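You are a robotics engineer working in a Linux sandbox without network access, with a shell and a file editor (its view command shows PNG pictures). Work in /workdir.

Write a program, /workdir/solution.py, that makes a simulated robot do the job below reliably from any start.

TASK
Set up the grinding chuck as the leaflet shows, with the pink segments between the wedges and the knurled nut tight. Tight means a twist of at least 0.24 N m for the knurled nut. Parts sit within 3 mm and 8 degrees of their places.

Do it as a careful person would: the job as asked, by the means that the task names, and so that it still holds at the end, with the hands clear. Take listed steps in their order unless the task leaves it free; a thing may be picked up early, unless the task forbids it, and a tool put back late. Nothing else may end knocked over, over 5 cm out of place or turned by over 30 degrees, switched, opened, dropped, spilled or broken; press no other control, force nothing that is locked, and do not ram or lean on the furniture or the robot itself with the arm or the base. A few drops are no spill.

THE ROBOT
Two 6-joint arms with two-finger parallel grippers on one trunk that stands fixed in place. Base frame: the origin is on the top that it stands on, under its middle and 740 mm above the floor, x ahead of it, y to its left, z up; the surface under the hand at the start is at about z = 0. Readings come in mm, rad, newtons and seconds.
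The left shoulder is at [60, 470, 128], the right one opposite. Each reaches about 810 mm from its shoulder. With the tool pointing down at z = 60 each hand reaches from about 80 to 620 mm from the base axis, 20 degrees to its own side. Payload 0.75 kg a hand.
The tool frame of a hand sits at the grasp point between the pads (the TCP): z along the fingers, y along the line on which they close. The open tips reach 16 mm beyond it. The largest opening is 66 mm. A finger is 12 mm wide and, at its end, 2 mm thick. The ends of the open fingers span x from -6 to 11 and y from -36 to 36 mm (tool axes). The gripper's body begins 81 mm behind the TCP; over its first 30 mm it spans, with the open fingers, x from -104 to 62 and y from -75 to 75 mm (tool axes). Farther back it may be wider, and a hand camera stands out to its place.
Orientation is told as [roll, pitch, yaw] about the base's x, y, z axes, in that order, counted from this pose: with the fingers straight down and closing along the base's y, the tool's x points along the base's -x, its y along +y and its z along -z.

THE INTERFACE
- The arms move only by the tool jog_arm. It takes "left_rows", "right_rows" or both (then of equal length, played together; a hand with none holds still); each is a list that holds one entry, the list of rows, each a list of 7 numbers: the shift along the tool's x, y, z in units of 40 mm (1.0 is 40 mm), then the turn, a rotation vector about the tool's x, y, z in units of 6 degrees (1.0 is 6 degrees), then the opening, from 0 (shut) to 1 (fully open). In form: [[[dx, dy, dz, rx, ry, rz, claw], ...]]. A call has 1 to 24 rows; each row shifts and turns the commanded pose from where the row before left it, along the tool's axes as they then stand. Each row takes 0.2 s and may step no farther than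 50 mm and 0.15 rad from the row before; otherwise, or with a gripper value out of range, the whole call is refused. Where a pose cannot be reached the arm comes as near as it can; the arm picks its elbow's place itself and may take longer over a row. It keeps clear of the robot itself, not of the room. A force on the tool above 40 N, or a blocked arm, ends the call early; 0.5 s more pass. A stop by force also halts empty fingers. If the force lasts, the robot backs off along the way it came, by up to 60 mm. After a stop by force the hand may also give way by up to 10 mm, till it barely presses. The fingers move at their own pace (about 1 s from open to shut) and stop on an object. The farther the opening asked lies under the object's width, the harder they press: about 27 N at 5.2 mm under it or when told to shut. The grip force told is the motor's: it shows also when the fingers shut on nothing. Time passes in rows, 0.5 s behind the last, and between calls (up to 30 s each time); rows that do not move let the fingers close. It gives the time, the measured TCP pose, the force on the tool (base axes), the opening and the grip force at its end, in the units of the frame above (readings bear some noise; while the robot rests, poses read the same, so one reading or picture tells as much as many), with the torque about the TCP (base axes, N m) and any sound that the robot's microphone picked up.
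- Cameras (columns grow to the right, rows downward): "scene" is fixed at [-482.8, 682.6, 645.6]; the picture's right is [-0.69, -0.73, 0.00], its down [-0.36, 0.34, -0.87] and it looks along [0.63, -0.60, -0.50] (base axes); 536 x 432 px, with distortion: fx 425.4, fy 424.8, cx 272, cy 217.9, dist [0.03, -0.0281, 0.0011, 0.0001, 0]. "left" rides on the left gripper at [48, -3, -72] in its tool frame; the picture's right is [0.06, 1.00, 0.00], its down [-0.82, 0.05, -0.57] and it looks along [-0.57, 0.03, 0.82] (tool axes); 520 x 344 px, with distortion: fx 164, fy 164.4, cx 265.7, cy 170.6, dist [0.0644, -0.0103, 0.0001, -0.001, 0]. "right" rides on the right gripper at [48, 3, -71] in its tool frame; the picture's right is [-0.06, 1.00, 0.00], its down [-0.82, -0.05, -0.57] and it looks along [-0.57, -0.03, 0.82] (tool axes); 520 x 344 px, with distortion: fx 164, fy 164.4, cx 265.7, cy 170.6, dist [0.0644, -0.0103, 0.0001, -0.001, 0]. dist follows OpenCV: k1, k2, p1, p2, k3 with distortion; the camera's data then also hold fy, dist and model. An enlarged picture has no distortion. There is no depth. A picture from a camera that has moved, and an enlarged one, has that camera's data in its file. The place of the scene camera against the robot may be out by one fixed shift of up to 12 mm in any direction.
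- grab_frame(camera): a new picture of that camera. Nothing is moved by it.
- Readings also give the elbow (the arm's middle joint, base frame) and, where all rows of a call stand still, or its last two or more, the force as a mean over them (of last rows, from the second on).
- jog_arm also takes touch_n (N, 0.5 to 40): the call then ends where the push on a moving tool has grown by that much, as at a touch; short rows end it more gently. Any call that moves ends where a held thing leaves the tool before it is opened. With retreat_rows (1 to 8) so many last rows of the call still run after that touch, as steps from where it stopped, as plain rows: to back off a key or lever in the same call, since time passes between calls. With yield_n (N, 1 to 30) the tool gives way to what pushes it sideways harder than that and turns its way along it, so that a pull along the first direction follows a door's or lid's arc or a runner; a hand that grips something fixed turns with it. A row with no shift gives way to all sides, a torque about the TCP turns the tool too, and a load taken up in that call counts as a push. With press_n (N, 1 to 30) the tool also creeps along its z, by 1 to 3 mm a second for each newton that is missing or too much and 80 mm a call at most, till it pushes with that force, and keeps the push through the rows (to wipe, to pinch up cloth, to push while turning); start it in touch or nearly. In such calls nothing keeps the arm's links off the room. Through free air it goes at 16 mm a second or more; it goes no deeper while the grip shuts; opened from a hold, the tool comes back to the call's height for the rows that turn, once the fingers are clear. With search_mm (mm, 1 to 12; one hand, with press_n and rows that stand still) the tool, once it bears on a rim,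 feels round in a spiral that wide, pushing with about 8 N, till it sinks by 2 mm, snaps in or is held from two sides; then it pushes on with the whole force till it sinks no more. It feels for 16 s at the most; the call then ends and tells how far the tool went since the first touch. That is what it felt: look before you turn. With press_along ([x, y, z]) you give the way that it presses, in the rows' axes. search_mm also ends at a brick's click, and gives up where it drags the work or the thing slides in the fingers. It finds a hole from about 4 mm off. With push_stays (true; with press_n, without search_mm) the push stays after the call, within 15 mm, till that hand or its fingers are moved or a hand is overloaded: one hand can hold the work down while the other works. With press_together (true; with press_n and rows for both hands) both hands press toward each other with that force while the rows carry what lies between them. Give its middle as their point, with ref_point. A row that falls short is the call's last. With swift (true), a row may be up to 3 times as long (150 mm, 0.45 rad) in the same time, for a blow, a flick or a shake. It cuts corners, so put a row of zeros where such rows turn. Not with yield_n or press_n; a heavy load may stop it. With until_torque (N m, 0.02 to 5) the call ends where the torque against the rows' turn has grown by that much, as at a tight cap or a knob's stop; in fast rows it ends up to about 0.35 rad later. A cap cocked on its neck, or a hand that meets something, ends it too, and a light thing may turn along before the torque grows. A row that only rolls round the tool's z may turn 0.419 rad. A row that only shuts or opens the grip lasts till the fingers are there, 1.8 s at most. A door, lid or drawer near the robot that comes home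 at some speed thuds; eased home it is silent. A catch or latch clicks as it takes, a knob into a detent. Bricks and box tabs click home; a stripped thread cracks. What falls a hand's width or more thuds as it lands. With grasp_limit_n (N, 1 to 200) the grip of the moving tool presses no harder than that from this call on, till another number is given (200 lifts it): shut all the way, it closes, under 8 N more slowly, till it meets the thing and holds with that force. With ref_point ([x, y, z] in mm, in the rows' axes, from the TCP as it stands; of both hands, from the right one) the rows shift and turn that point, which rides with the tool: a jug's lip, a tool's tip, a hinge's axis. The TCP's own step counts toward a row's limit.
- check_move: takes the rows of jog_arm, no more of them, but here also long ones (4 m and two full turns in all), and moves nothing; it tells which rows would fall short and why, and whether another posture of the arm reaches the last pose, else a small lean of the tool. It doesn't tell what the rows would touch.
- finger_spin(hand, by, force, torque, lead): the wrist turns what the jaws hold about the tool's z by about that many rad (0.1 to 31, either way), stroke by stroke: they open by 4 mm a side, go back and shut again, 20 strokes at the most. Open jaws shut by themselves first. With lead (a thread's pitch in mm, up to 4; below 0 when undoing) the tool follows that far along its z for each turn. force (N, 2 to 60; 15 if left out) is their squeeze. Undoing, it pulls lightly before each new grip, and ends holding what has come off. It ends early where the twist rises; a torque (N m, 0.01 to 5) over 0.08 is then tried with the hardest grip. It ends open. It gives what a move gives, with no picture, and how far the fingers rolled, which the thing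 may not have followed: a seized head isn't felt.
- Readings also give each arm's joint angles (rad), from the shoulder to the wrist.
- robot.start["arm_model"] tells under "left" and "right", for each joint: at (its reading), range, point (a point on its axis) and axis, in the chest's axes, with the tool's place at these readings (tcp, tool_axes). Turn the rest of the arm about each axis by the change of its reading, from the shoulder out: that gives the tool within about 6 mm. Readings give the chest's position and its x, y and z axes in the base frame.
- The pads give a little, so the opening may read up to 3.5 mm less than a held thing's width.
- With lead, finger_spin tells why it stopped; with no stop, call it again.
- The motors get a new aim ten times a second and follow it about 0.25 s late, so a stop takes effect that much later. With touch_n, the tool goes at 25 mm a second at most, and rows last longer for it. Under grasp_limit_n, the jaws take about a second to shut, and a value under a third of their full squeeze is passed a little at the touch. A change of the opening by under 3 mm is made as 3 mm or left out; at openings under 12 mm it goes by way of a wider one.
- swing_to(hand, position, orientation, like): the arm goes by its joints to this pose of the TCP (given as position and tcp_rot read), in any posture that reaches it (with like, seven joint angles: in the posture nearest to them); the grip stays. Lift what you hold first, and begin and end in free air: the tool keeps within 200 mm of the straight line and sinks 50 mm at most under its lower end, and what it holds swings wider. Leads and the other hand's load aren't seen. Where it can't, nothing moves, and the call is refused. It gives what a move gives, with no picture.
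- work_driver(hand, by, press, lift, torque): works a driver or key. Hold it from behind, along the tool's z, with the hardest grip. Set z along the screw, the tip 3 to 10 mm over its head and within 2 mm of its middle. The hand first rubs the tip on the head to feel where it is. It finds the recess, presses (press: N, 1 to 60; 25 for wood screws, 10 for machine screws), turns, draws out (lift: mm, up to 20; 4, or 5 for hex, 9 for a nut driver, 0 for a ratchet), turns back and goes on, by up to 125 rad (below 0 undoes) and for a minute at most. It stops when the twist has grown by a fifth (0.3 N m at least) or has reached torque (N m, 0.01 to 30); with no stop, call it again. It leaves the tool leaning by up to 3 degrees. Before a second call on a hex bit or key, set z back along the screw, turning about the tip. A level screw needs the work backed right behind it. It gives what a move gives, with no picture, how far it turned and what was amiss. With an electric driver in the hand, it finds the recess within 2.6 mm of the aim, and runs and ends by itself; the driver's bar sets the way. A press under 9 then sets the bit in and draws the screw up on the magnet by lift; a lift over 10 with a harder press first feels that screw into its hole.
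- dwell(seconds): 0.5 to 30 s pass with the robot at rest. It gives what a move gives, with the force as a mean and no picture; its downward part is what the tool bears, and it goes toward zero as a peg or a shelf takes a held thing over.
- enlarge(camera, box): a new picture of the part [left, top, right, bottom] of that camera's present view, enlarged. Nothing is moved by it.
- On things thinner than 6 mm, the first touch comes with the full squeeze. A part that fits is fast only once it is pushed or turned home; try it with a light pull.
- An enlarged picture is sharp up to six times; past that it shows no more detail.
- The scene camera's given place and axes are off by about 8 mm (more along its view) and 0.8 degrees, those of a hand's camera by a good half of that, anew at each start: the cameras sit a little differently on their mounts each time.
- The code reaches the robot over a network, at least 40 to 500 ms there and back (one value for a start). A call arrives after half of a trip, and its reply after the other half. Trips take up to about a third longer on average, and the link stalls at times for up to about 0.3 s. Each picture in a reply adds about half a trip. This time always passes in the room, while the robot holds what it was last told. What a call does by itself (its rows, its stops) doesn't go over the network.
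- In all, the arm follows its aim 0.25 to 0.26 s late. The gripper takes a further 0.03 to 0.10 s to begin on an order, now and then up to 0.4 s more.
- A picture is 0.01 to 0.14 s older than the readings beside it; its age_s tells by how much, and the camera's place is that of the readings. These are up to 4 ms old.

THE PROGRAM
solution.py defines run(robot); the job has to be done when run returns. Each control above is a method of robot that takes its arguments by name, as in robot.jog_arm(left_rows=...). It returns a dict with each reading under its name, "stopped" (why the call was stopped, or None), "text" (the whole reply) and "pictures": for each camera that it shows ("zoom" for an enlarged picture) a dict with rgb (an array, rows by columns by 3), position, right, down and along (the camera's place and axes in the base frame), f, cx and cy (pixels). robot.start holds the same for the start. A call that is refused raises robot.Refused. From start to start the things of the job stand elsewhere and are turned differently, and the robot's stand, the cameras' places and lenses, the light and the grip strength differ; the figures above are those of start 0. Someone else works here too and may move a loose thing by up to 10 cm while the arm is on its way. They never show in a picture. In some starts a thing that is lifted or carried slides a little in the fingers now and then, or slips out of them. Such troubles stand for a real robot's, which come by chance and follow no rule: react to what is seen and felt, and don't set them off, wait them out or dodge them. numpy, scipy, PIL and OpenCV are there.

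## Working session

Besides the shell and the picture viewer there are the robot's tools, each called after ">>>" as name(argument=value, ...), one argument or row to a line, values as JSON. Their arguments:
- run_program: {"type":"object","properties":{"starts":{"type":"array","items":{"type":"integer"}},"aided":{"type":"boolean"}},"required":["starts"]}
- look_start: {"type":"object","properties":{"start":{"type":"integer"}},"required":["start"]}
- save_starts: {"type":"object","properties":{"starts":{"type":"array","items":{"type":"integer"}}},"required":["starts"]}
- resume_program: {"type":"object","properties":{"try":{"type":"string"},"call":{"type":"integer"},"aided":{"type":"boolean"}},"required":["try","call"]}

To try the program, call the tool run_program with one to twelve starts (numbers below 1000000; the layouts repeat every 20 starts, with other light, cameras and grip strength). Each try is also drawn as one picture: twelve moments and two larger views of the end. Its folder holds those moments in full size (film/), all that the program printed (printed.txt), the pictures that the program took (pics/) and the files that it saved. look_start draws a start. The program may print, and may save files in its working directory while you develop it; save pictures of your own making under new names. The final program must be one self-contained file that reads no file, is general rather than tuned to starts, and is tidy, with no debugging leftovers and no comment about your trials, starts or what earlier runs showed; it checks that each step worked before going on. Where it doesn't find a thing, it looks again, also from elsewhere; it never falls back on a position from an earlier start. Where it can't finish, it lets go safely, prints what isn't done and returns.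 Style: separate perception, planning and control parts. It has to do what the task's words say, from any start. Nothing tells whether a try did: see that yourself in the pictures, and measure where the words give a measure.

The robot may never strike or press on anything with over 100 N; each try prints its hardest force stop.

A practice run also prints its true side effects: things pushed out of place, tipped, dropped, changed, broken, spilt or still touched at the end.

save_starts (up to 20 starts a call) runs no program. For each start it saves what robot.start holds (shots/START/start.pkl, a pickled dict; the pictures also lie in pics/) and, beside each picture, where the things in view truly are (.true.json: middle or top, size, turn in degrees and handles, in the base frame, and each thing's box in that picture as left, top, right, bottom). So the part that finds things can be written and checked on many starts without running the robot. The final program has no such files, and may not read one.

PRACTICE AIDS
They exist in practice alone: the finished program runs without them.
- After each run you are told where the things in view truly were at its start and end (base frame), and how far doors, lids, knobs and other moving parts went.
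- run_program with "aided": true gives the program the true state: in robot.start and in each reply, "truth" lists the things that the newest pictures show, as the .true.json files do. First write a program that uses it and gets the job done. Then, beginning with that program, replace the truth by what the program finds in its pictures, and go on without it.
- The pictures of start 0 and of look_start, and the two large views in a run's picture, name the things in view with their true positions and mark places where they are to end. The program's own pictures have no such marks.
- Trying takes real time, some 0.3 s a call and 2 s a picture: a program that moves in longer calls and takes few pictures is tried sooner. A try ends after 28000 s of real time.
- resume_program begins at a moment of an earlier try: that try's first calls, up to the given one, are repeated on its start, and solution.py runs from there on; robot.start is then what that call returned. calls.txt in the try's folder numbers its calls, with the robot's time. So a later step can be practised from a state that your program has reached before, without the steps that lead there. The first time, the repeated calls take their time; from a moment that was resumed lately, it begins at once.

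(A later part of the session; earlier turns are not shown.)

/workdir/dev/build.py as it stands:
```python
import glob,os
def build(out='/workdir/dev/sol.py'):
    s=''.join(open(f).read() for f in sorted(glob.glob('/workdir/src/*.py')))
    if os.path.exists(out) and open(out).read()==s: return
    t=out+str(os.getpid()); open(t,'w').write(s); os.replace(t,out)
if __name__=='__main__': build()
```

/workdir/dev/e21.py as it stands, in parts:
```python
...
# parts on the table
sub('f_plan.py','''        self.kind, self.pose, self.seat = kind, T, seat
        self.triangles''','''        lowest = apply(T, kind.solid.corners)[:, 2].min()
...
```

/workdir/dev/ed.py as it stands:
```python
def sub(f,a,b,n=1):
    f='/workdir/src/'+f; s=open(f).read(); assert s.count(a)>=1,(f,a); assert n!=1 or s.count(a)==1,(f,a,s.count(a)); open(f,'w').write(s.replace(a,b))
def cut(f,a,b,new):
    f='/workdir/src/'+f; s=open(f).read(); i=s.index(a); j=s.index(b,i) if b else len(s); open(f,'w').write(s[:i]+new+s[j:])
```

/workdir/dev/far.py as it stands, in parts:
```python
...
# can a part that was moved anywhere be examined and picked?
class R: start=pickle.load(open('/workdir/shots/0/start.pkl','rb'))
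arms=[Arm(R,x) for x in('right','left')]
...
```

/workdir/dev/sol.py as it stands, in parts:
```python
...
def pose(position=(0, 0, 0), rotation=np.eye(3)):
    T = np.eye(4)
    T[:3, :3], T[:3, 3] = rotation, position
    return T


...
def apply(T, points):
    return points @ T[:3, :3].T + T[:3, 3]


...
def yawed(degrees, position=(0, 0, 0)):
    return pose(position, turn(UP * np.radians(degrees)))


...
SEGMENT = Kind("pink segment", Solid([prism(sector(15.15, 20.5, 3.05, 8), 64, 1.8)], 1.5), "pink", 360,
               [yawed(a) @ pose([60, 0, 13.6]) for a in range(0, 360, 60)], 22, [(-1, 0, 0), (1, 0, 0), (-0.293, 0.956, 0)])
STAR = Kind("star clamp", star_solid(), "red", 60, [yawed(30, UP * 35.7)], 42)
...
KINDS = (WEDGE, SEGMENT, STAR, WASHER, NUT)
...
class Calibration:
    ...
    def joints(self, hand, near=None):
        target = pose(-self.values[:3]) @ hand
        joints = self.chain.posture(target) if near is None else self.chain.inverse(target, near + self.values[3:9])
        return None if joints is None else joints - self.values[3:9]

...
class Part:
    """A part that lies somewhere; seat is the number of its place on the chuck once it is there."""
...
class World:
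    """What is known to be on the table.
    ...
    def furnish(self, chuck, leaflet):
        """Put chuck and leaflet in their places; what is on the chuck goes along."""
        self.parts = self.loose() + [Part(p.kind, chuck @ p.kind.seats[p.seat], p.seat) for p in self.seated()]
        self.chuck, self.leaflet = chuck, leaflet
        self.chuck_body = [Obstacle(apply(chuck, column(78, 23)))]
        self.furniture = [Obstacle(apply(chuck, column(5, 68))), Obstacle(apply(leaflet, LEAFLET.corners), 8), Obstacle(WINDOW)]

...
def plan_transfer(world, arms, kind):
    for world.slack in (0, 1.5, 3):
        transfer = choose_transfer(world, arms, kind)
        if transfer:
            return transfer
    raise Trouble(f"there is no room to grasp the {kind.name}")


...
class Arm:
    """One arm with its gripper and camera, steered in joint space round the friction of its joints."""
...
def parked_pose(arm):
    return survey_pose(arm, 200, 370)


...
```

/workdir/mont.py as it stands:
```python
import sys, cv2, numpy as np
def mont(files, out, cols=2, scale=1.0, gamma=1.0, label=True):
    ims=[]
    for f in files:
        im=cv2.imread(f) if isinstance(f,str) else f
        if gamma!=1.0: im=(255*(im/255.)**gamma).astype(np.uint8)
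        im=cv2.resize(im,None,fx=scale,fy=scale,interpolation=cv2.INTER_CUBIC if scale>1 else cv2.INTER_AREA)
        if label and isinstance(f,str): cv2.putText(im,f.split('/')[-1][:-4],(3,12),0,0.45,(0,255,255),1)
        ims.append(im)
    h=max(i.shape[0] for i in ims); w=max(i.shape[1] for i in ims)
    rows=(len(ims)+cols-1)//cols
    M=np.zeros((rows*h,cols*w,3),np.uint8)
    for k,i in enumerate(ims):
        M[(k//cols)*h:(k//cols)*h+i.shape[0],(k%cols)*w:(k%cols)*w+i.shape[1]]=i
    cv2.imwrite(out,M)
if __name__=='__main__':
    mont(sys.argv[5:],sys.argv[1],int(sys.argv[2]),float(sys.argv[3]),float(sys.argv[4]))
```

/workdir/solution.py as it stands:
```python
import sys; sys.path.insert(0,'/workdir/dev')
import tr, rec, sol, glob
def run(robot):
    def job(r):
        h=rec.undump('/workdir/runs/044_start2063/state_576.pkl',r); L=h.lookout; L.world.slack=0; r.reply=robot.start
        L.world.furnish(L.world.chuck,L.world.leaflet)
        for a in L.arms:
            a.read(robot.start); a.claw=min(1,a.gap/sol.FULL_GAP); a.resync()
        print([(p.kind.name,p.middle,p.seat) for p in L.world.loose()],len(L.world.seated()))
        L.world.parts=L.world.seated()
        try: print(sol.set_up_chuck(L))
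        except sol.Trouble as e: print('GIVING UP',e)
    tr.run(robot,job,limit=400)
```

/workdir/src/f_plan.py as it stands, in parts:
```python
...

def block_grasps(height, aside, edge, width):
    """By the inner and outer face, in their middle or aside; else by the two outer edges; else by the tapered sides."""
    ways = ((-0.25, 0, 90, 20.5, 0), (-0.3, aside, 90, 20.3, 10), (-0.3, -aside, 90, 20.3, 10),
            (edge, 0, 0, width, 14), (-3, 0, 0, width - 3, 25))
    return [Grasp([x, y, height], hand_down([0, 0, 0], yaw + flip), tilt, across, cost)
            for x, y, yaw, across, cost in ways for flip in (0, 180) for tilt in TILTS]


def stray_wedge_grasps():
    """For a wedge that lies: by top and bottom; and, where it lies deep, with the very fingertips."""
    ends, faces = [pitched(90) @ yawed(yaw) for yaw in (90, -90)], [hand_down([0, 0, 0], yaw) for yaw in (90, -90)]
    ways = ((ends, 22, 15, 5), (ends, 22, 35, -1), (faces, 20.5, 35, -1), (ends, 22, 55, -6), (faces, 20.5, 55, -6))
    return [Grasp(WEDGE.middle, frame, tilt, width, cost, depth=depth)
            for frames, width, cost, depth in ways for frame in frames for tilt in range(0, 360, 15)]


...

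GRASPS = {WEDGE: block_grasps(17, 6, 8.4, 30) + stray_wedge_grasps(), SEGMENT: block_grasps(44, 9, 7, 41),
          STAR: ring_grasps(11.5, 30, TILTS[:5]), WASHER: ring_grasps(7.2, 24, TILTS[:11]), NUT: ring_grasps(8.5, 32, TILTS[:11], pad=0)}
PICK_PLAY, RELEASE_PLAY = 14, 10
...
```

```bash
cd /workdir/dev; (OMP_NUM_THREADS=1 timeout 560 python3 u6.py $(seq 0 9) > /tmp/u6a.txt 2>&1 &) ; sleep 3; OMP_NUM_THREADS=1 timeout 560 python3 u6.py $(seq 10 19) > /tmp/u6b.txt 2>&1; sleep 20; cat /tmp/u6a.txt /tmp/u6b.txt | sed 's/h[0-9]*//g' | cut -c1-200; cd ..; cp dev/sol.py solution.py; rm -rf runs/04[2-8]*/pics
```

```text
0 we3 we3 we2 we1 we1 we6/t24 se0 se2 se2 se0 se1 se2/t12 cl2 wa4 nu0 6.0 3.7
1 we0 we2 we2 we1 we8/t12 we10/t24STAGE we3/t12 se1 se2 se2 se1 se24/t12E se15/t35STAGE se1 cl2 wa14/t12 nu1 7.0 3.9
2 we4 we3 we2 we1 we1 we5/t12 se1 se2 se2 se1 se1 se6/t12 cl2 wa5 nu0 5.8 3.3
3 we0 we1 we2 we1 we1 we1 se3 se3 se2 se1 se1 se20/t12STAGEE se0 cl2 wa13/t12 nu0 7.4 4.1
4 we1 we2 we3 we3 we5/t12 we0 se1 se3 se2 se1 se1 se15/t35STAGE se1 cl2 wa4 nu0 6.7 3.9
5 we4 we3 we2 we1 we0 we5/t12 se0 se1 se1 se1 se0 se1 cl2 nu0 5.1 3.4
6 we1 we3 we2 we1 we0 we27/t35STAGEE we1 se3 se3 se1 se1 se0 se0 cl2 wa16/t24 nu6 8.9 5.6
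7 we2 we3 we4 we2 we2 we17/t12 se2 se3 se1 se1 se3/t12 cl2 wa4 nu0 5.8 3.1
8 we0 we4 we2 we3/t12 we3/t12 we5/t12 se3 se2 se2 se8 se13/t12 se28/t35 cl2 wa14/t24 nu0 7.3 3.5
9 we1 we3 we3 we3 we2 we6/t12 se3 se2 se2 se3 se4/t12 se6/t12 cl2 wa13/t12 nu0 6.8 3.9
10 we1 we1 we2 we1 we1 we1 se4/t12 se2 se3 se4 se16/t24 se16/t24 cl2 wa5 nu0 6.5 3.4
11 we1 we3 we2 we3/t12 we4 we3/t12 se1 se3 se2 se1 se7/t24 se16/t12 cl2 wa4 nu0 6.2 3.4
12 we3 we2 we3 we1 we1 we11/t12 se2 se3 se2 se1 se1 se6/t12 cl2 wa4 nu0 5.8 3.3
13 we1 we2 we2 we1 we1 we6/t24 se1 se3 se1 se2 se8/t24 se0 cl2 wa5 nu1 5.8 3.9
14 we1 we3 we2 we1 we0 we8 se0 se3 se3 se2 se6/t12 se7/t24 cl2 wa5 nu0 6.5 3.6
15 we0 we3 we2 we1 we0 we3/t12 se3 se3 se1 se1 se0 se6/t24 cl2 wa15/t24 nu0 5.9 3.4
16 we0 we3 we1 we2 we0 we1 se0 se3 se2 se1 se0 se1 cl2 wa5 nu0 5.5 3.4
17 we3/t12 we3 we1 we2 we0 we19/t35 se3 se3 se2 se1 se3/t12 se6/t24 cl2 wa5 nu0 6.4 3.8
18 we1 we3 we2 we1 we1 we3/t12 se1 se2 se2 se0 se1 se0 cl2 wa5 nu0 6.1 3.7
19 we0 we3 we2 we1 we3/t12 we3/t12 se4 se2 se2 se1 se1 se6/t24 cl2 wa4 nu0 6.3 3.4
```

>>> run_program(
  starts=[6151,2063,20405,31446,42487,53528],
)

```text
start 6151: the program ran to its end; ended at 977 s after 751 calls; force stops 0; side effects: none; picture: runs/049_start6151/film.png
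truly, at the start (base frame, mm): steel wedge middle [27.0, -133.0, 11.0], turned 3.0 degrees; grinding segment middle [23.0, 87.0, 32.0], turned -20.0 degrees; steel wedge middle [7.0, -245.0, 11.0], turned 142.0 degrees; grinding segment middle [176.0, 186.0, 32.0], turned -66.0 degrees; steel wedge middle [-12.0, -160.0, 11.0], turned 8.0 degrees; grinding segment middle [41.0, 343.0, 32.0], turned -24.0 degrees; steel wedge middle [77.0, -153.0, 11.0], turned 22.0 degrees; grinding segment middle [97.0, 174.0, 32.0], turned -4.0 degrees; steel wedge middle [260.0, -235.0, 11.0], turned -40.0 degrees; grinding segment middle [35.0, 174.0, 32.0], turned 5.0 degrees; steel wedge middle [99.0, -238.0, 11.0], turned 12.0 degrees; grinding segment middle [14.0, 261.0, 32.0], turned 40.0 degrees; star clamp middle [257.0, 308.0, 8.0], turned -14.0 degrees; thick washer middle [155.0, 136.0, 4.0], turned 113.0 degrees; knurled nut middle [208.0, -200.0, 8.0], turned 12.0 degrees
truly, at the end (base frame, mm): steel wedge middle [217.0, -30.0, 25.0], turned -29.0 degrees; grinding segment middle [195.0, -52.0, 46.0], turned -60.0 degrees; steel wedge middle [113.0, 30.0, 25.0], turned 150.0 degrees; grinding segment middle [105.0, 0.0, 46.0], turned 180.0 degrees; steel wedge middle [216.0, 30.0, 25.0], turned 30.0 degrees; grinding segment middle [225.0, -1.0, 46.0], turned -1.0 degrees; steel wedge middle [165.0, 60.0, 25.0], turned 89.0 degrees; grinding segment middle [135.0, 52.0, 46.0], turned 120.0 degrees; steel wedge middle [165.0, -60.0, 25.0], turned -90.0 degrees; grinding segment middle [134.0, -51.0, 46.0], turned -120.0 degrees; steel wedge middle [113.0, -30.0, 25.0], turned -149.0 degrees; grinding segment middle [194.0, 52.0, 46.0], turned 59.0 degrees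; star clamp middle [165.0, -1.0, 44.0], turned -30.0 degrees; knurled nut middle [165.0, 0.0, 67.0], turned 125.0 degrees; punch case middle [25.0, -695.0, 9.0], turned -2.0 degrees; chuck body middle [165.0, 0.0, 34.0], turned -90.0 degrees
Trying again: the left arm stopped in row 5 (left hand): the held thing left the tool.

start 2063: the program ran to its end; ended at 1014 s after 792 calls; force stops 0; side effects: none; picture: runs/049_start2063/film.png
truly, at the start (base frame, mm): steel wedge middle [55.0, -144.0, 11.0], turned -160.0 degrees; grinding segment middle [170.0, 174.0, 32.0], turned 32.0 degrees; steel wedge middle [75.0, -236.0, 11.0], turned 115.0 degrees; grinding segment middle [9.0, 208.0, 32.0], turned 23.0 degrees; steel wedge middle [21.0, -283.0, 11.0], turned 5.0 degrees; grinding segment middle [134.0, 349.0, 32.0], turned -32.0 degrees; steel wedge middle [139.0, -169.0, 11.0], turned 35.0 degrees; grinding segment middle [18.0, 104.0, 32.0], turned -41.0 degrees; steel wedge middle [198.0, -276.0, 11.0], turned -1.0 degrees; grinding segment middle [104.0, 181.0, 32.0], turned -8.0 degrees; steel wedge middle [200.0, -325.0, 11.0], turned 2.0 degrees; grinding segment middle [-11.0, 282.0, 32.0], turned -20.0 degrees; star clamp middle [309.0, 345.0, 8.0], turned 99.0 degrees; thick washer middle [-12.0, -88.0, 4.0], turned 11.0 degrees; knurled nut middle [222.0, -189.0, 8.0], turned -87.0 degrees
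truly, at the end (base frame, mm): steel wedge middle [113.0, -29.0, 25.0], turned -150.0 degrees; grinding segment middle [136.0, 52.0, 46.0], turned 120.0 degrees; steel wedge middle [113.0, 31.0, 25.0], turned 149.0 degrees; grinding segment middle [196.0, 52.0, 46.0], turned 59.0 degrees; steel wedge middle [165.0, -59.0, 25.0], turned -90.0 degrees; grinding segment middle [225.0, 0.0, 46.0], turned 0.0 degrees; steel wedge middle [217.0, 30.0, 25.0], turned 30.0 degrees; grinding segment middle [105.0, 1.0, 46.0], turned 179.0 degrees; steel wedge middle [165.0, 60.0, 25.0], turned 90.0 degrees; grinding segment middle [194.0, -51.0, 46.0], turned -60.0 degrees; steel wedge middle [217.0, -30.0, 25.0], turned -30.0 degrees; grinding segment middle [134.0, -51.0, 46.0], turned -120.0 degrees; star clamp middle [166.0, 1.0, 44.0], turned 30.0 degrees; knurled nut middle [165.0, 0.0, 67.0], turned 17.0 degrees; leaflet middle [372.0, 2.0, 133.0], turned -90.0 degrees; chuck body middle [165.0, 0.0, 34.0], turned -90.0 degrees

start 20405: the program ran to its end; ended at 1148 s after 652 calls; force stops 0; side effects: none; picture: runs/049_start20405/film.png
truly, at the start (base frame, mm): steel wedge middle [39.0, -145.0, 11.0], turned -11.0 degrees; grinding segment middle [-3.0, 112.0, 32.0], turned 26.0 degrees; steel wedge middle [61.0, -210.0, 11.0], turned 19.0 degrees; grinding segment middle [167.0, 268.0, 32.0], turned 11.0 degrees; steel wedge middle [-23.0, -192.0, 11.0], turned -2.0 degrees; grinding segment middle [-3.0, 227.0, 32.0], turned -20.0 degrees; steel wedge middle [154.0, -112.0, 11.0], turned -15.0 degrees; grinding segment middle [81.0, 122.0, 32.0], turned -46.0 degrees; steel wedge middle [122.0, -222.0, 11.0], turned -14.0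 degrees; grinding segment middle [76.0, 237.0, 32.0], turned -84.0 degrees; grinding segment middle [17.0, 292.0, 32.0], turned -157.0 degrees; star clamp middle [295.0, 320.0, 8.0], turned 116.0 degrees; thick washer middle [11.0, -253.0, 4.0], turned 117.0 degrees; knurled nut middle [213.0, -241.0, 8.0], turned -71.0 degrees; leaflet middle [378.0, -114.0, 133.0], turned -87.0 degrees
truly, at the end (base frame, mm): steel wedge middle [165.0, 60.0, 25.0], turned 91.0 degrees; grinding segment middle [49.0, 45.0, 10.0], turned -126.0 degrees; steel wedge middle [216.0, 30.0, 25.0], turned 30.0 degrees; grinding segment middle [196.0, 52.0, 46.0], turned 60.0 degrees; steel wedge middle [165.0, -60.0, 25.0], turned -90.0 degrees; grinding segment middle [136.0, 52.0, 46.0], turned 120.0 degrees; steel wedge middle [113.0, -30.0, 25.0], turned -150.0 degrees; grinding segment middle [224.0, 0.0, 46.0], turned 0.0 degrees; steel wedge middle [113.0, 30.0, 25.0], turned 150.0 degrees; grinding segment middle [135.0, -51.0, 46.0], turned -120.0 degrees; steel wedge middle [217.0, -30.0, 25.0], turned -30.0 degrees; grinding segment middle [105.0, 0.0, 46.0], turned 179.0 degrees; star clamp middle [295.0, 320.0, 8.0], turned 116.0 degrees; thick washer middle [11.0, -253.0, 4.0], turned 117.0 degrees; knurled nut middle [213.0, -241.0, 8.0], turned -71.0 degrees; leaflet middle [378.0, -114.0, 133.0], turned -87.0 degrees
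Trying again: the left arm stopped in row 11 (left hand): the held thing left the tool.
Looking round anew: there is no room to grasp the pink segment.
Looking round anew: there is no room to grasp the pink segment.
Giving up: there is no room to grasp the pink segment.
Not done: 1 x pink segment not in place.
Not done: 1 x star clamp not in place.
Not done: 1 x thick washer not in place.
Not done: 1 x knurled nut not in place.
Not done: the nut is not known to be tight; it took 0.00 N m.

start 31446: the program ran to its end; ended at 1341 s after 832 calls; force stops 0; side effects: none; picture: runs/049_start31446/film.png
truly, at the start (base frame, mm): steel wedge middle [27.0, -79.0, 11.0], turned 97.0 degrees; steel wedge middle [6.0, -164.0, 11.0], turned 62.0 degrees; steel wedge middle [-8.0, -291.0, 11.0], turned 32.0 degrees; grinding segment middle [2.0, 308.0, 32.0], turned 18.0 degrees; steel wedge middle [74.0, -144.0, 11.0], turned 20.0 degrees; grinding segment middle [91.0, 127.0, 32.0], turned -22.0 degrees; steel wedge middle [141.0, -231.0, 11.0], turned 121.0 degrees; grinding segment middle [150.0, 137.0, 32.0], turned -25.0 degrees; steel wedge middle [131.0, -287.0, 11.0], turned 3.0 degrees; grinding segment middle [74.0, 201.0, 32.0], turned -4.0 degrees; star clamp middle [200.0, 263.0, 8.0], turned 72.0 degrees; thick washer middle [370.0, -266.0, 4.0], turned -14.0 degrees; knurled nut middle [243.0, -222.0, 8.0], turned -105.0 degrees
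truly, at the end (base frame, mm): steel wedge middle [217.0, 30.0, 25.0], turned 29.0 degrees; grinding segment middle [195.0, -53.0, 46.0], turned -60.0 degrees; steel wedge middle [113.0, 30.0, 25.0], turned 150.0 degrees; grinding segment middle [135.0, 52.0, 46.0], turned 120.0 degrees; steel wedge middle [165.0, -60.0, 25.0], turned -90.0 degrees; grinding segment middle [225.0, -2.0, 46.0], turned 0.0 degrees; steel wedge middle [165.0, 59.0, 25.0], turned 90.0 degrees; grinding segment middle [195.0, 51.0, 46.0], turned 59.0 degrees; steel wedge middle [113.0, -30.0, 25.0], turned -149.0 degrees; grinding segment middle [106.0, 0.0, 46.0], turned -180.0 degrees; steel wedge middle [217.0, -31.0, 25.0], turned -30.0 degrees; grinding segment middle [135.0, -51.0, 46.0], turned -120.0 degrees; star clamp middle [165.0, -1.0, 44.0], turned 90.0 degrees; knurled nut middle [165.0, 0.0, 67.0], turned 5.0 degrees; leaflet middle [391.0, 17.0, 133.0], turned -91.0 degrees; chuck body middle [165.0, 0.0, 34.0], turned -90.0 degrees
Trying again: the left arm stopped in row 5 (left hand): the held thing left the tool.
Trying again: the star clamp is not where it was.

start 42487: the program ran to its end; ended at 915 s after 727 calls; force stops 0; side effects: none; picture: runs/049_start42487/film.png
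truly, at the start (base frame, mm): steel wedge middle [41.0, -89.0, 11.0], turned 85.0 degrees; grinding segment middle [20.0, 120.0, 32.0], turned -12.0 degrees; steel wedge middle [80.0, -159.0, 11.0], turned 17.0 degrees; grinding segment middle [148.0, 140.0, 32.0], turned 1.0 degrees; steel wedge middle [48.0, -288.0, 11.0], turned -14.0 degrees; grinding segment middle [22.0, 289.0, 32.0], turned 21.0 degrees; steel wedge middle [157.0, -167.0, 11.0], turned 46.0 degrees; grinding segment middle [96.0, 131.0, 32.0], turned -16.0 degrees; steel wedge middle [89.0, -228.0, 11.0], turned -11.0 degrees; grinding segment middle [212.0, 184.0, 32.0], turned -32.0 degrees; steel wedge middle [222.0, -223.0, 11.0], turned -45.0 degrees; grinding segment middle [4.0, 226.0, 32.0], turned -10.0 degrees; star clamp middle [224.0, 327.0, 8.0], turned 45.0 degrees; thick washer middle [-9.0, -227.0, 4.0], turned 22.0 degrees; knurled nut middle [187.0, -281.0, 8.0], turned 141.0 degrees; leaflet middle [371.0, -43.0, 133.0], turned -91.0 degrees
truly, at the end (base frame, mm): steel wedge middle [217.0, -30.0, 25.0], turned -29.0 degrees; grinding segment middle [225.0, 0.0, 46.0], turned 0.0 degrees; steel wedge middle [165.0, 60.0, 25.0], turned 90.0 degrees; grinding segment middle [195.0, -52.0, 46.0], turned -60.0 degrees; steel wedge middle [165.0, -60.0, 25.0], turned -90.0 degrees; grinding segment middle [195.0, 52.0, 46.0], turned 60.0 degrees; steel wedge middle [113.0, 30.0, 25.0], turned 150.0 degrees; grinding segment middle [135.0, -53.0, 46.0], turned -120.0 degrees; steel wedge middle [113.0, -30.0, 25.0], turned -150.0 degrees; grinding segment middle [106.0, 0.0, 46.0], turned -180.0 degrees; steel wedge middle [217.0, 30.0, 25.0], turned 30.0 degrees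; grinding segment middle [135.0, 51.0, 46.0], turned 120.0 degrees; star clamp middle [165.0, -1.0, 44.0], turned 31.0 degrees; knurled nut middle [165.0, 0.0, 67.0], turned -105.0 degrees; leaflet middle [371.0, -43.0, 133.0], turned -91.0 degrees; chuck body middle [165.0, 0.0, 34.0], turned -90.0 degrees
Trying again: the star clamp is not where it was.

start 53528: the program ran to its end; ended at 1057 s after 794 calls; force stops 0; side effects: none; picture: runs/049_start53528/film.png
truly, at the start (base frame, mm): steel wedge middle [38.0, -181.0, 11.0], turned 157.0 degrees; grinding segment middle [-10.0, 97.0, 32.0], turned -165.0 degrees; steel wedge middle [71.0, -249.0, 11.0], turned -9.0 degrees; grinding segment middle [146.0, 113.0, 32.0], turned -4.0 degrees; steel wedge middle [190.0, -350.0, 11.0], turned -17.0 degrees; grinding segment middle [36.0, 171.0, 32.0], turned 21.0 degrees; steel wedge middle [95.0, -178.0, 11.0], turned -15.0 degrees; grinding segment middle [64.0, 95.0, 32.0], turned -36.0 degrees; steel wedge middle [236.0, -180.0, 11.0], turned -14.0 degrees; grinding segment middle [191.0, 85.0, 32.0], turned 7.0 degrees; steel wedge middle [65.0, -315.0, 11.0], turned 26.0 degrees; grinding segment middle [136.0, 233.0, 32.0], turned 0.0 degrees; star clamp middle [228.0, 302.0, 8.0], turned -95.0 degrees; thick washer middle [130.0, -338.0, 4.0], turned -64.0 degrees; knurled nut middle [185.0, -247.0, 8.0], turned -73.0 degrees; leaflet middle [372.0, -67.0, 133.0], turned -88.0 degrees
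truly, at the end (base frame, mm): steel wedge middle [113.0, -20.0, 25.0], turned 150.0 degrees; grinding segment middle [225.0, -51.0, 46.0], turned -1.0 degrees; steel wedge middle [113.0, -80.0, 25.0], turned -149.0 degrees; grinding segment middle [195.0, -102.0, 46.0], turned -60.0 degrees; steel wedge middle [165.0, -110.0, 25.0], turned -90.0 degrees; grinding segment middle [196.0, 1.0, 46.0], turned 60.0 degrees; steel wedge middle [165.0, 10.0, 25.0], turned 90.0 degrees; grinding segment middle [105.0, -50.0, 46.0], turned 180.0 degrees; steel wedge middle [217.0, -20.0, 25.0], turned 30.0 degrees; grinding segment middle [135.0, -102.0, 46.0], turned -120.0 degrees; steel wedge middle [217.0, -80.0, 25.0], turned -30.0 degrees; grinding segment middle [136.0, 1.0, 46.0], turned 120.0 degrees; star clamp middle [165.0, -49.0, 44.0], turned -90.0 degrees; knurled nut middle [165.0, -50.0, 67.0], turned 36.0 degrees; leaflet middle [372.0, -67.0, 133.0], turned -88.0 degrees; chuck body middle [165.0, -50.0, 34.0], turned -90.0 degrees
Trying again: the steel wedge is not where it was.
Trying again: the left arm stopped in row 11 (left hand): the held thing left the tool.
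Trying again: the right arm stopped in row 6 (right hand): the held thing left the tool.
```

View /workdir/runs/049_start20405/film.png

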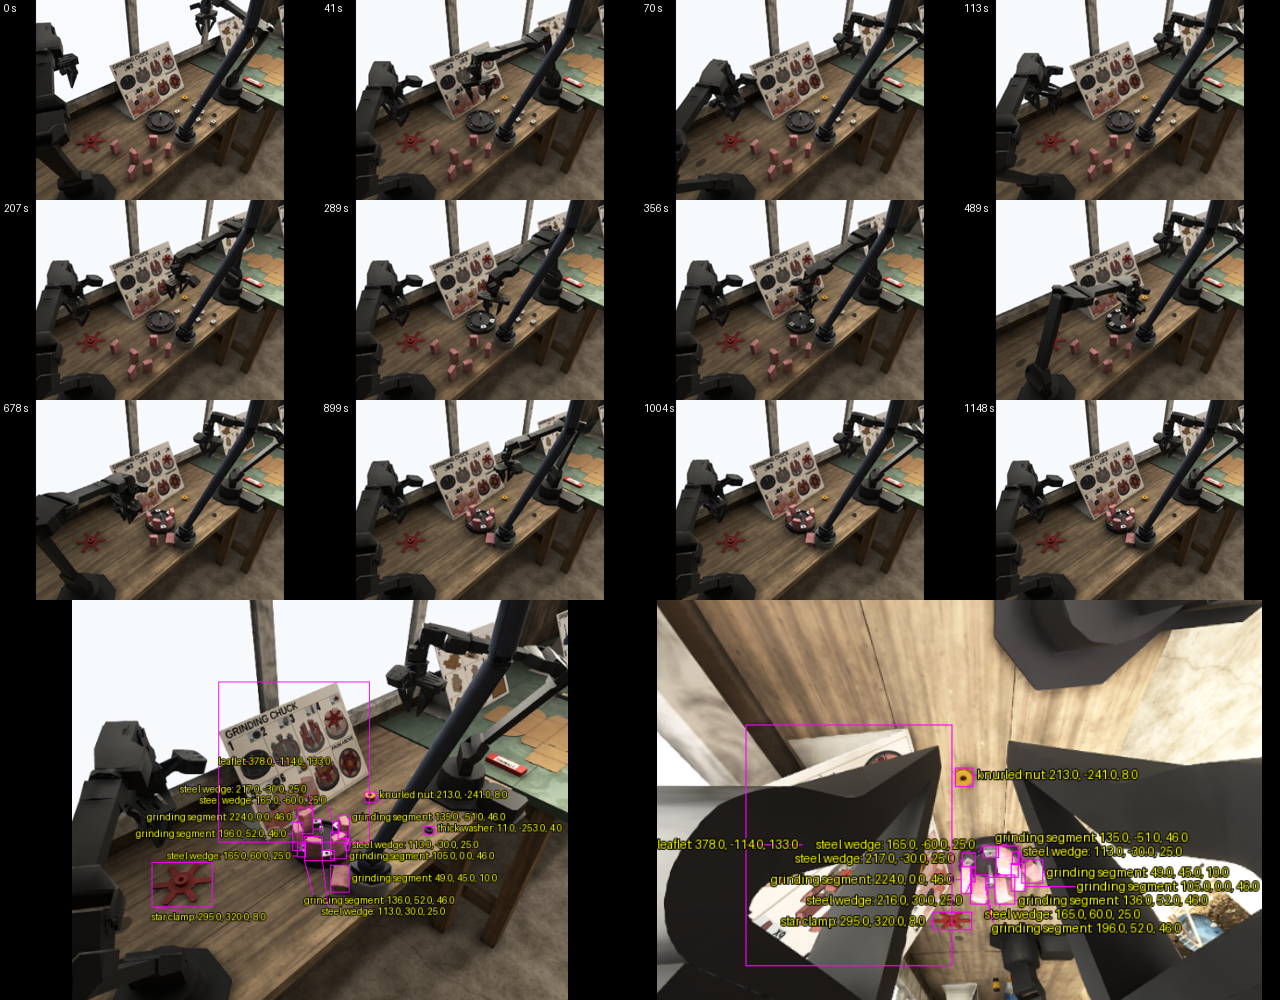

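```bash
cd /workdir; ls runs/049_start20405/pics | tail -50 | tr '\n' ' '; cat dev/montp.py; awk '{print $1,$2,$4}' runs/049_start20405/calls.txt | sed -n '400,660p' | grep -n swing
```

```text
636_zoom.json 636_zoom.png 647_zoom.json 647_zoom.png 648_zoom.json 648_zoom.png 651_zoom.json 651_zoom.png 654_zoom.json 654_zoom.png 657_zoom.json 657_zoom.png 662_zoom.json 662_zoom.png 663_zoom.json 663_zoom.png 666_zoom.json 666_zoom.png 667_zoom.json 667_zoom.png 670_zoom.json 670_zoom.png 671_zoom.json 671_zoom.png 674_zoom.json 674_zoom.png 675_zoom.json 675_zoom.png 677_zoom.json 677_zoom.png 679_zoom.json 679_zoom.png 681_zoom.json 681_zoom.png 686_zoom.json 686_zoom.png 687_zoom.json 687_zoom.png 690_zoom.json 690_zoom.png 692_zoom.json 692_zoom.png 694_zoom.json 694_zoom.png 697_zoom.json 697_zoom.png 699_zoom.json 699_zoom.png 701_zoom.json 701_zoom.png import cv2,glob,sys,numpy as np
d,a,b=sys.argv[1],int(sys.argv[2]),int(sys.argv[3]); w=int(sys.argv[4]) if len(sys.argv)>4 else 420
fs=[(int(f.split('/')[-1].split('_')[0]),f) for f in glob.glob(f'/workdir/runs/{d}/pics/*_zoom.png')]; ims=[]
for n,f in sorted(fs):
    if a<=n<=b:
        im=cv2.resize(cv2.imread(f),(w,w*2//3),interpolation=cv2.INTER_AREA); cv2.putText(im,str(n),(5,20),0,.7,(0,0,255),2); ims.append(im)
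c=max(1,1700//w); ims=ims[:c*6]; ims+=[ims[0]*0]*(-len(ims)%c)
cv2.imwrite('/workdir/v/a.png',np.vstack([np.hstack(ims[i:i+c]) for i in range(0,len(ims),c)]))
79:478 651.3 swing_to
131:530 765.9 swing_to
134:533 769.2 swing_to
191:590 952.3 swing_to
194:593 955.6 swing_to
```

```bash
cd /workdir; python3 dev/montp.py 049_start20405 675 701 420
```

```text
(no output)
```

View /workdir/v/a.png

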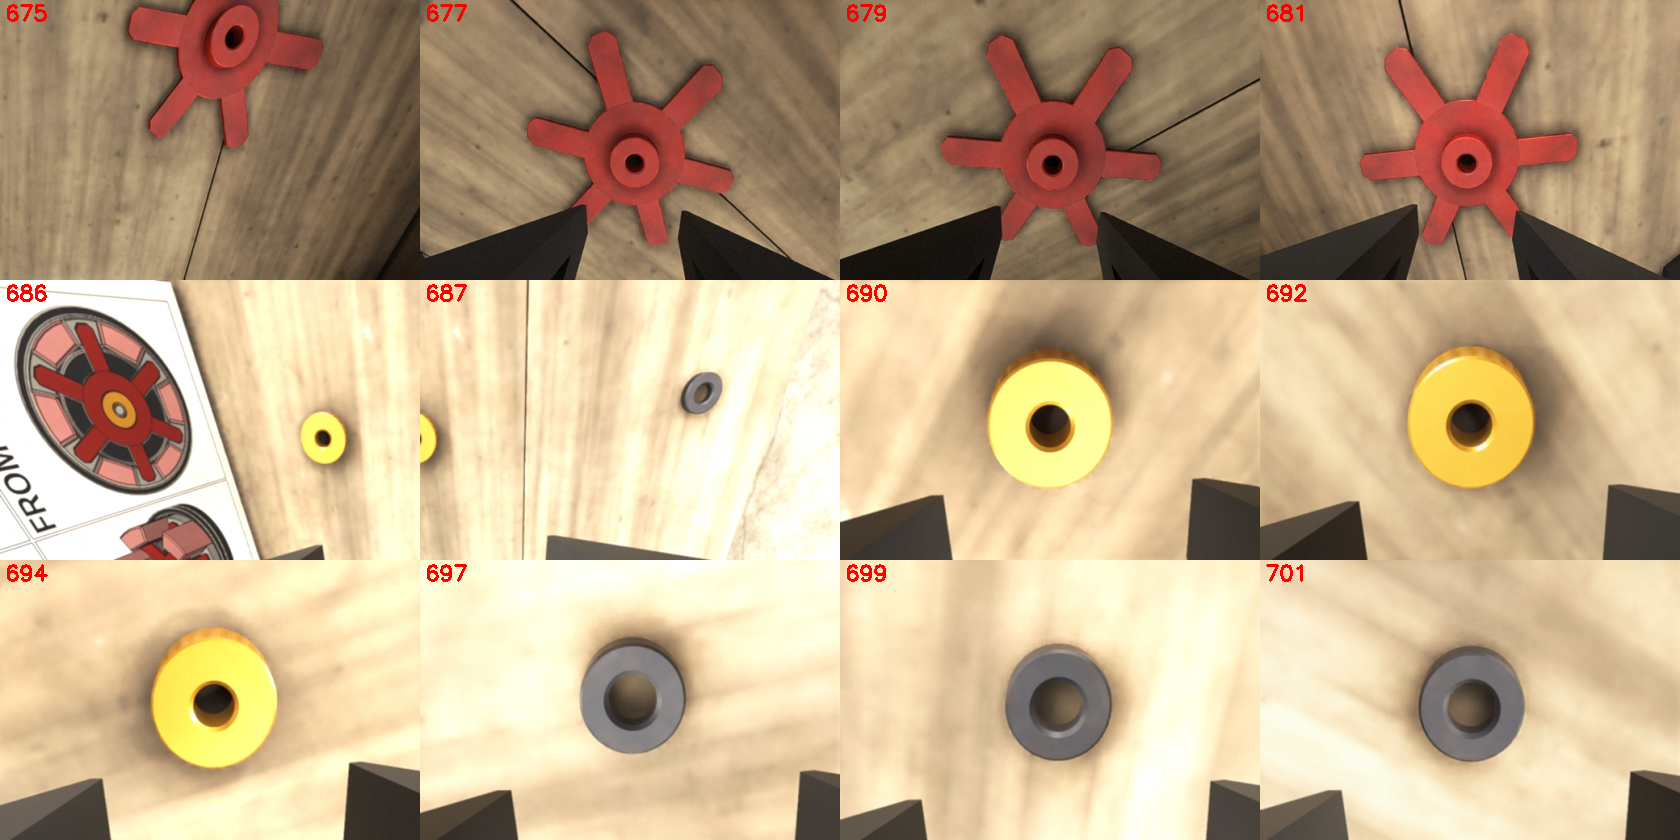

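```bash
cd /workdir; python3 dev/montp.py 049_start20405 647 667 420
```

```text
(no output)
```

View /workdir/v/a.png

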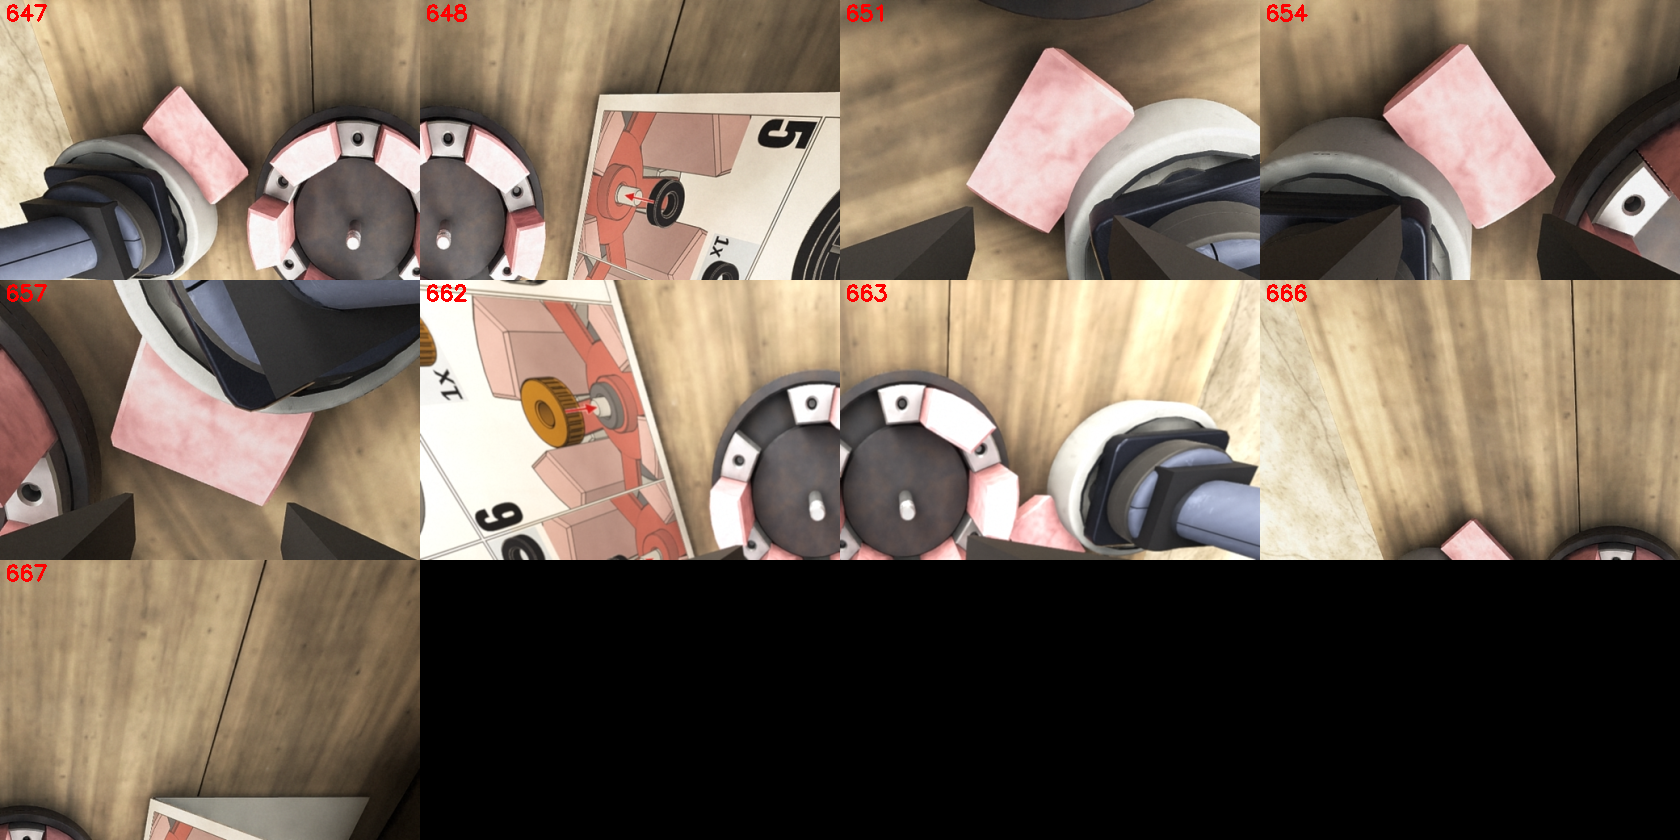

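```bash
cd /workdir/dev; cat > mc.py <<'E'
from load import *
# fallen parts beside the post, the chuck and the feet: is there a first step?
class R: start=pickle.load(open('/workdir/shots/0/start.pkl','rb'))
arms=[Arm(R,x) for x in('right','left')]
def case(kind,seed):
    rng=np.random.default_rng(seed)
    w=World(); w.furnish(yawed(rng.choice([0,0,0,0]),[165,-50*(rng.random()<.15),0]),pose([275,-50,0]))
    n=len(kind.seats); keep=rng.permutation(n)[:rng.integers(max(0,n-3),n)]
    w.parts=[Part(k,w.chuck@k.seats[i],i) for k in KINDS[:KINDS.index(kind)] for i in range(len(k.seats))]+[Part(kind,w.chuck@kind.seats[i],i) for i in keep]
    rests=[pose()]+kind.lying*2
    while True:
        T=yawed(rng.uniform(0,360),[rng.uniform(-20,130),rng.uniform(-100,100),0])@rests[rng.integers(len(rests))]
        if seed==0 and kind is SEGMENT: T=yawed(36+90*int(sys.argv[4]) if len(sys.argv)>4 else 36,[49,45,0])@kind.lying[0]
        pts=apply(T,kind.solid.points); post=np.hypot(*pts[:,:2].T).min()-47; ch=np.hypot(*(pts[:,:2]-w.chuck[:2,3]).T).min()-78
        if min(post,ch)>0 and min(post,ch)<12 and apply(T,kind.middle)[0]>-25 or seed==0 and kind is SEGMENT: break
    w.parts.append(Part(kind,T))
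    for b in arms: b.joints=b.calibration.joints(parked_pose(b))
    return w,post,ch
if __name__=='__main__':
    kind={k.name.split()[1][:2]:k for k in KINDS}[sys.argv[1]]; out=[]
    for seed in (range(int(sys.argv[2]),int(sys.argv[3])) if sys.argv[2]!='list' else map(int,sys.argv[3:])):
        w,post,ch=case(kind,seed); p=w.parts[-1]; t0=time.time()
        try:
            t=plan_transfer(w,arms,kind); res=('S' if isinstance(t,Shove) else 'T' if t.seat is None else 'D')+str(w.slack)
        except Trouble: res='FAIL'
        out.append(res)
        if res=='FAIL' or sys.argv[2]=='list': print(seed,res,p.middle.round(),'axis',p.pose[:3,2].round(2),'xup',round(p.pose[2,0],1),'post',round(post),'chuck',round(ch),w.chuck[1,3],round(time.time()-t0),flush=True)
    print({r:out.count(r) for r in sorted(set(out))})
E
python3 build.py; (OMP_NUM_THREADS=1 timeout 560 python3 mc.py we 0 100 > /tmp/mc_we.txt 2>&1 &); sleep 2; OMP_NUM_THREADS=1 timeout 560 python3 mc.py se 1 101 > /tmp/mc_se.txt 2>&1; cat /tmp/mc_se.txt /tmp/mc_we.txt
```

```text
1 FAIL [ 69. -48.  11.] axis [-0.6  0.8  0. ] xup 1.0 post 1 chuck 7 0.0 42
11 FAIL [ -9. -74.  10.] axis [ 0.9  -0.44  0.  ] xup -1.0 post 3 chuck 77 0.0 33
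23 FAIL [ 55. -53.  18.] axis [ 0.55  0.83 -0.  ] xup 0.3 post 14 chuck 12 0.0 37
26 FAIL [57. 67. 18.] axis [-0.95 -0.32 -0.  ] xup 0.3 post 8 chuck 20 0.0 42
42 FAIL [-13. -69.  11.] axis [ 0.98 -0.21  0.  ] xup 1.0 post 3 chuck 77 0.0 32
52 FAIL [ 62. -63.  18.] axis [ 0.89  0.45 -0.  ] xup 0.3 post 22 chuck 10 0.0 36
54 FAIL [82. 65. 11.] axis [0.52 0.85 0.  ] xup 1.0 post 22 chuck 6 0.0 35
0 FAIL [ 72. -23.  11.] axis [0.6 0.8 0. ] xup 1.0 post 12 chuck 1 0.0 51
51 FAIL [ 64. -31.  11.] axis [ 0.61 -0.79  0.  ] xup 1.0 post 9 chuck 10 0.0 40
79 FAIL [73.  2. 10.] axis [0.8 0.6 0. ] xup -1.0 post 10 chuck 10 -50.0 87
```

```bash
cd /workdir/dev; python3 - <<'E'
from ed import *
sub('f_plan.py','''def block_grasps(height, aside, edge, width):''','''def block_grasps(height, aside, edge, width, extra=0):''')
sub('f_plan.py','''tilt, across, cost)
            for x, y''','''tilt, across, cost + extra)
            for x, y''')
sub('f_plan.py','''SEGMENT: block_grasps(44, 9, 7, 41),
          STAR:''','''
          SEGMENT: block_grasps(44, 9, 7, 41) + block_grasps(56, 9, 7, 41, extra=40),
          STAR:''')
sub('f_plan.py','''stray_wedge_grasps(), 
''','''stray_wedge_grasps(),
''')
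E
sed -i 's/yawed(36+90\*int(sys.argv\[4\]) if len(sys.argv)>4 else 36,/yawed(-54,/' mc.py; python3 build.py;  (OMP_NUM_THREADS=1 timeout 560 python3 mc.py se list 26 42 52 54 > /tmp/mc_b.txt 2>&1 &); sleep 2; OMP_NUM_THREADS=1 timeout 560 python3 mc.py se list 0 1 11 23; sleep 30; cat /tmp/mc_b.txt; cat /tmp/mc_we.txt
```

```text
0 FAIL [49. 45. 11.] axis [-0.59  0.81  0.  ] xup 1.0 post -1 chuck 10 0.0 43
1 FAIL [ 69. -48.  11.] axis [-0.6  0.8  0. ] xup 1.0 post 1 chuck 7 0.0 53
11 T0 [ -9. -74.  10.] axis [ 0.9  -0.44  0.  ] xup -1.0 post 3 chuck 77 0.0 1
23 D0 [ 55. -53.  18.] axis [ 0.55  0.83 -0.  ] xup 0.3 post 14 chuck 12 0.0 2
{'D0': 1, 'FAIL': 2, 'T0': 1}
26 FAIL [57. 67. 18.] axis [-0.95 -0.32 -0.  ] xup 0.3 post 8 chuck 20 0.0 44
42 FAIL [-13. -69.  11.] axis [ 0.98 -0.21  0.  ] xup 1.0 post 3 chuck 77 0.0 43
0 FAIL [ 72. -23.  11.] axis [0.6 0.8 0. ] xup 1.0 post 12 chuck 1 0.0 51
51 FAIL [ 64. -31.  11.] axis [ 0.61 -0.79  0.  ] xup 1.0 post 9 chuck 10 0.0 40
79 FAIL [73.  2. 10.] axis [0.8 0.6 0. ] xup -1.0 post 10 chuck 10 -50.0 87
```

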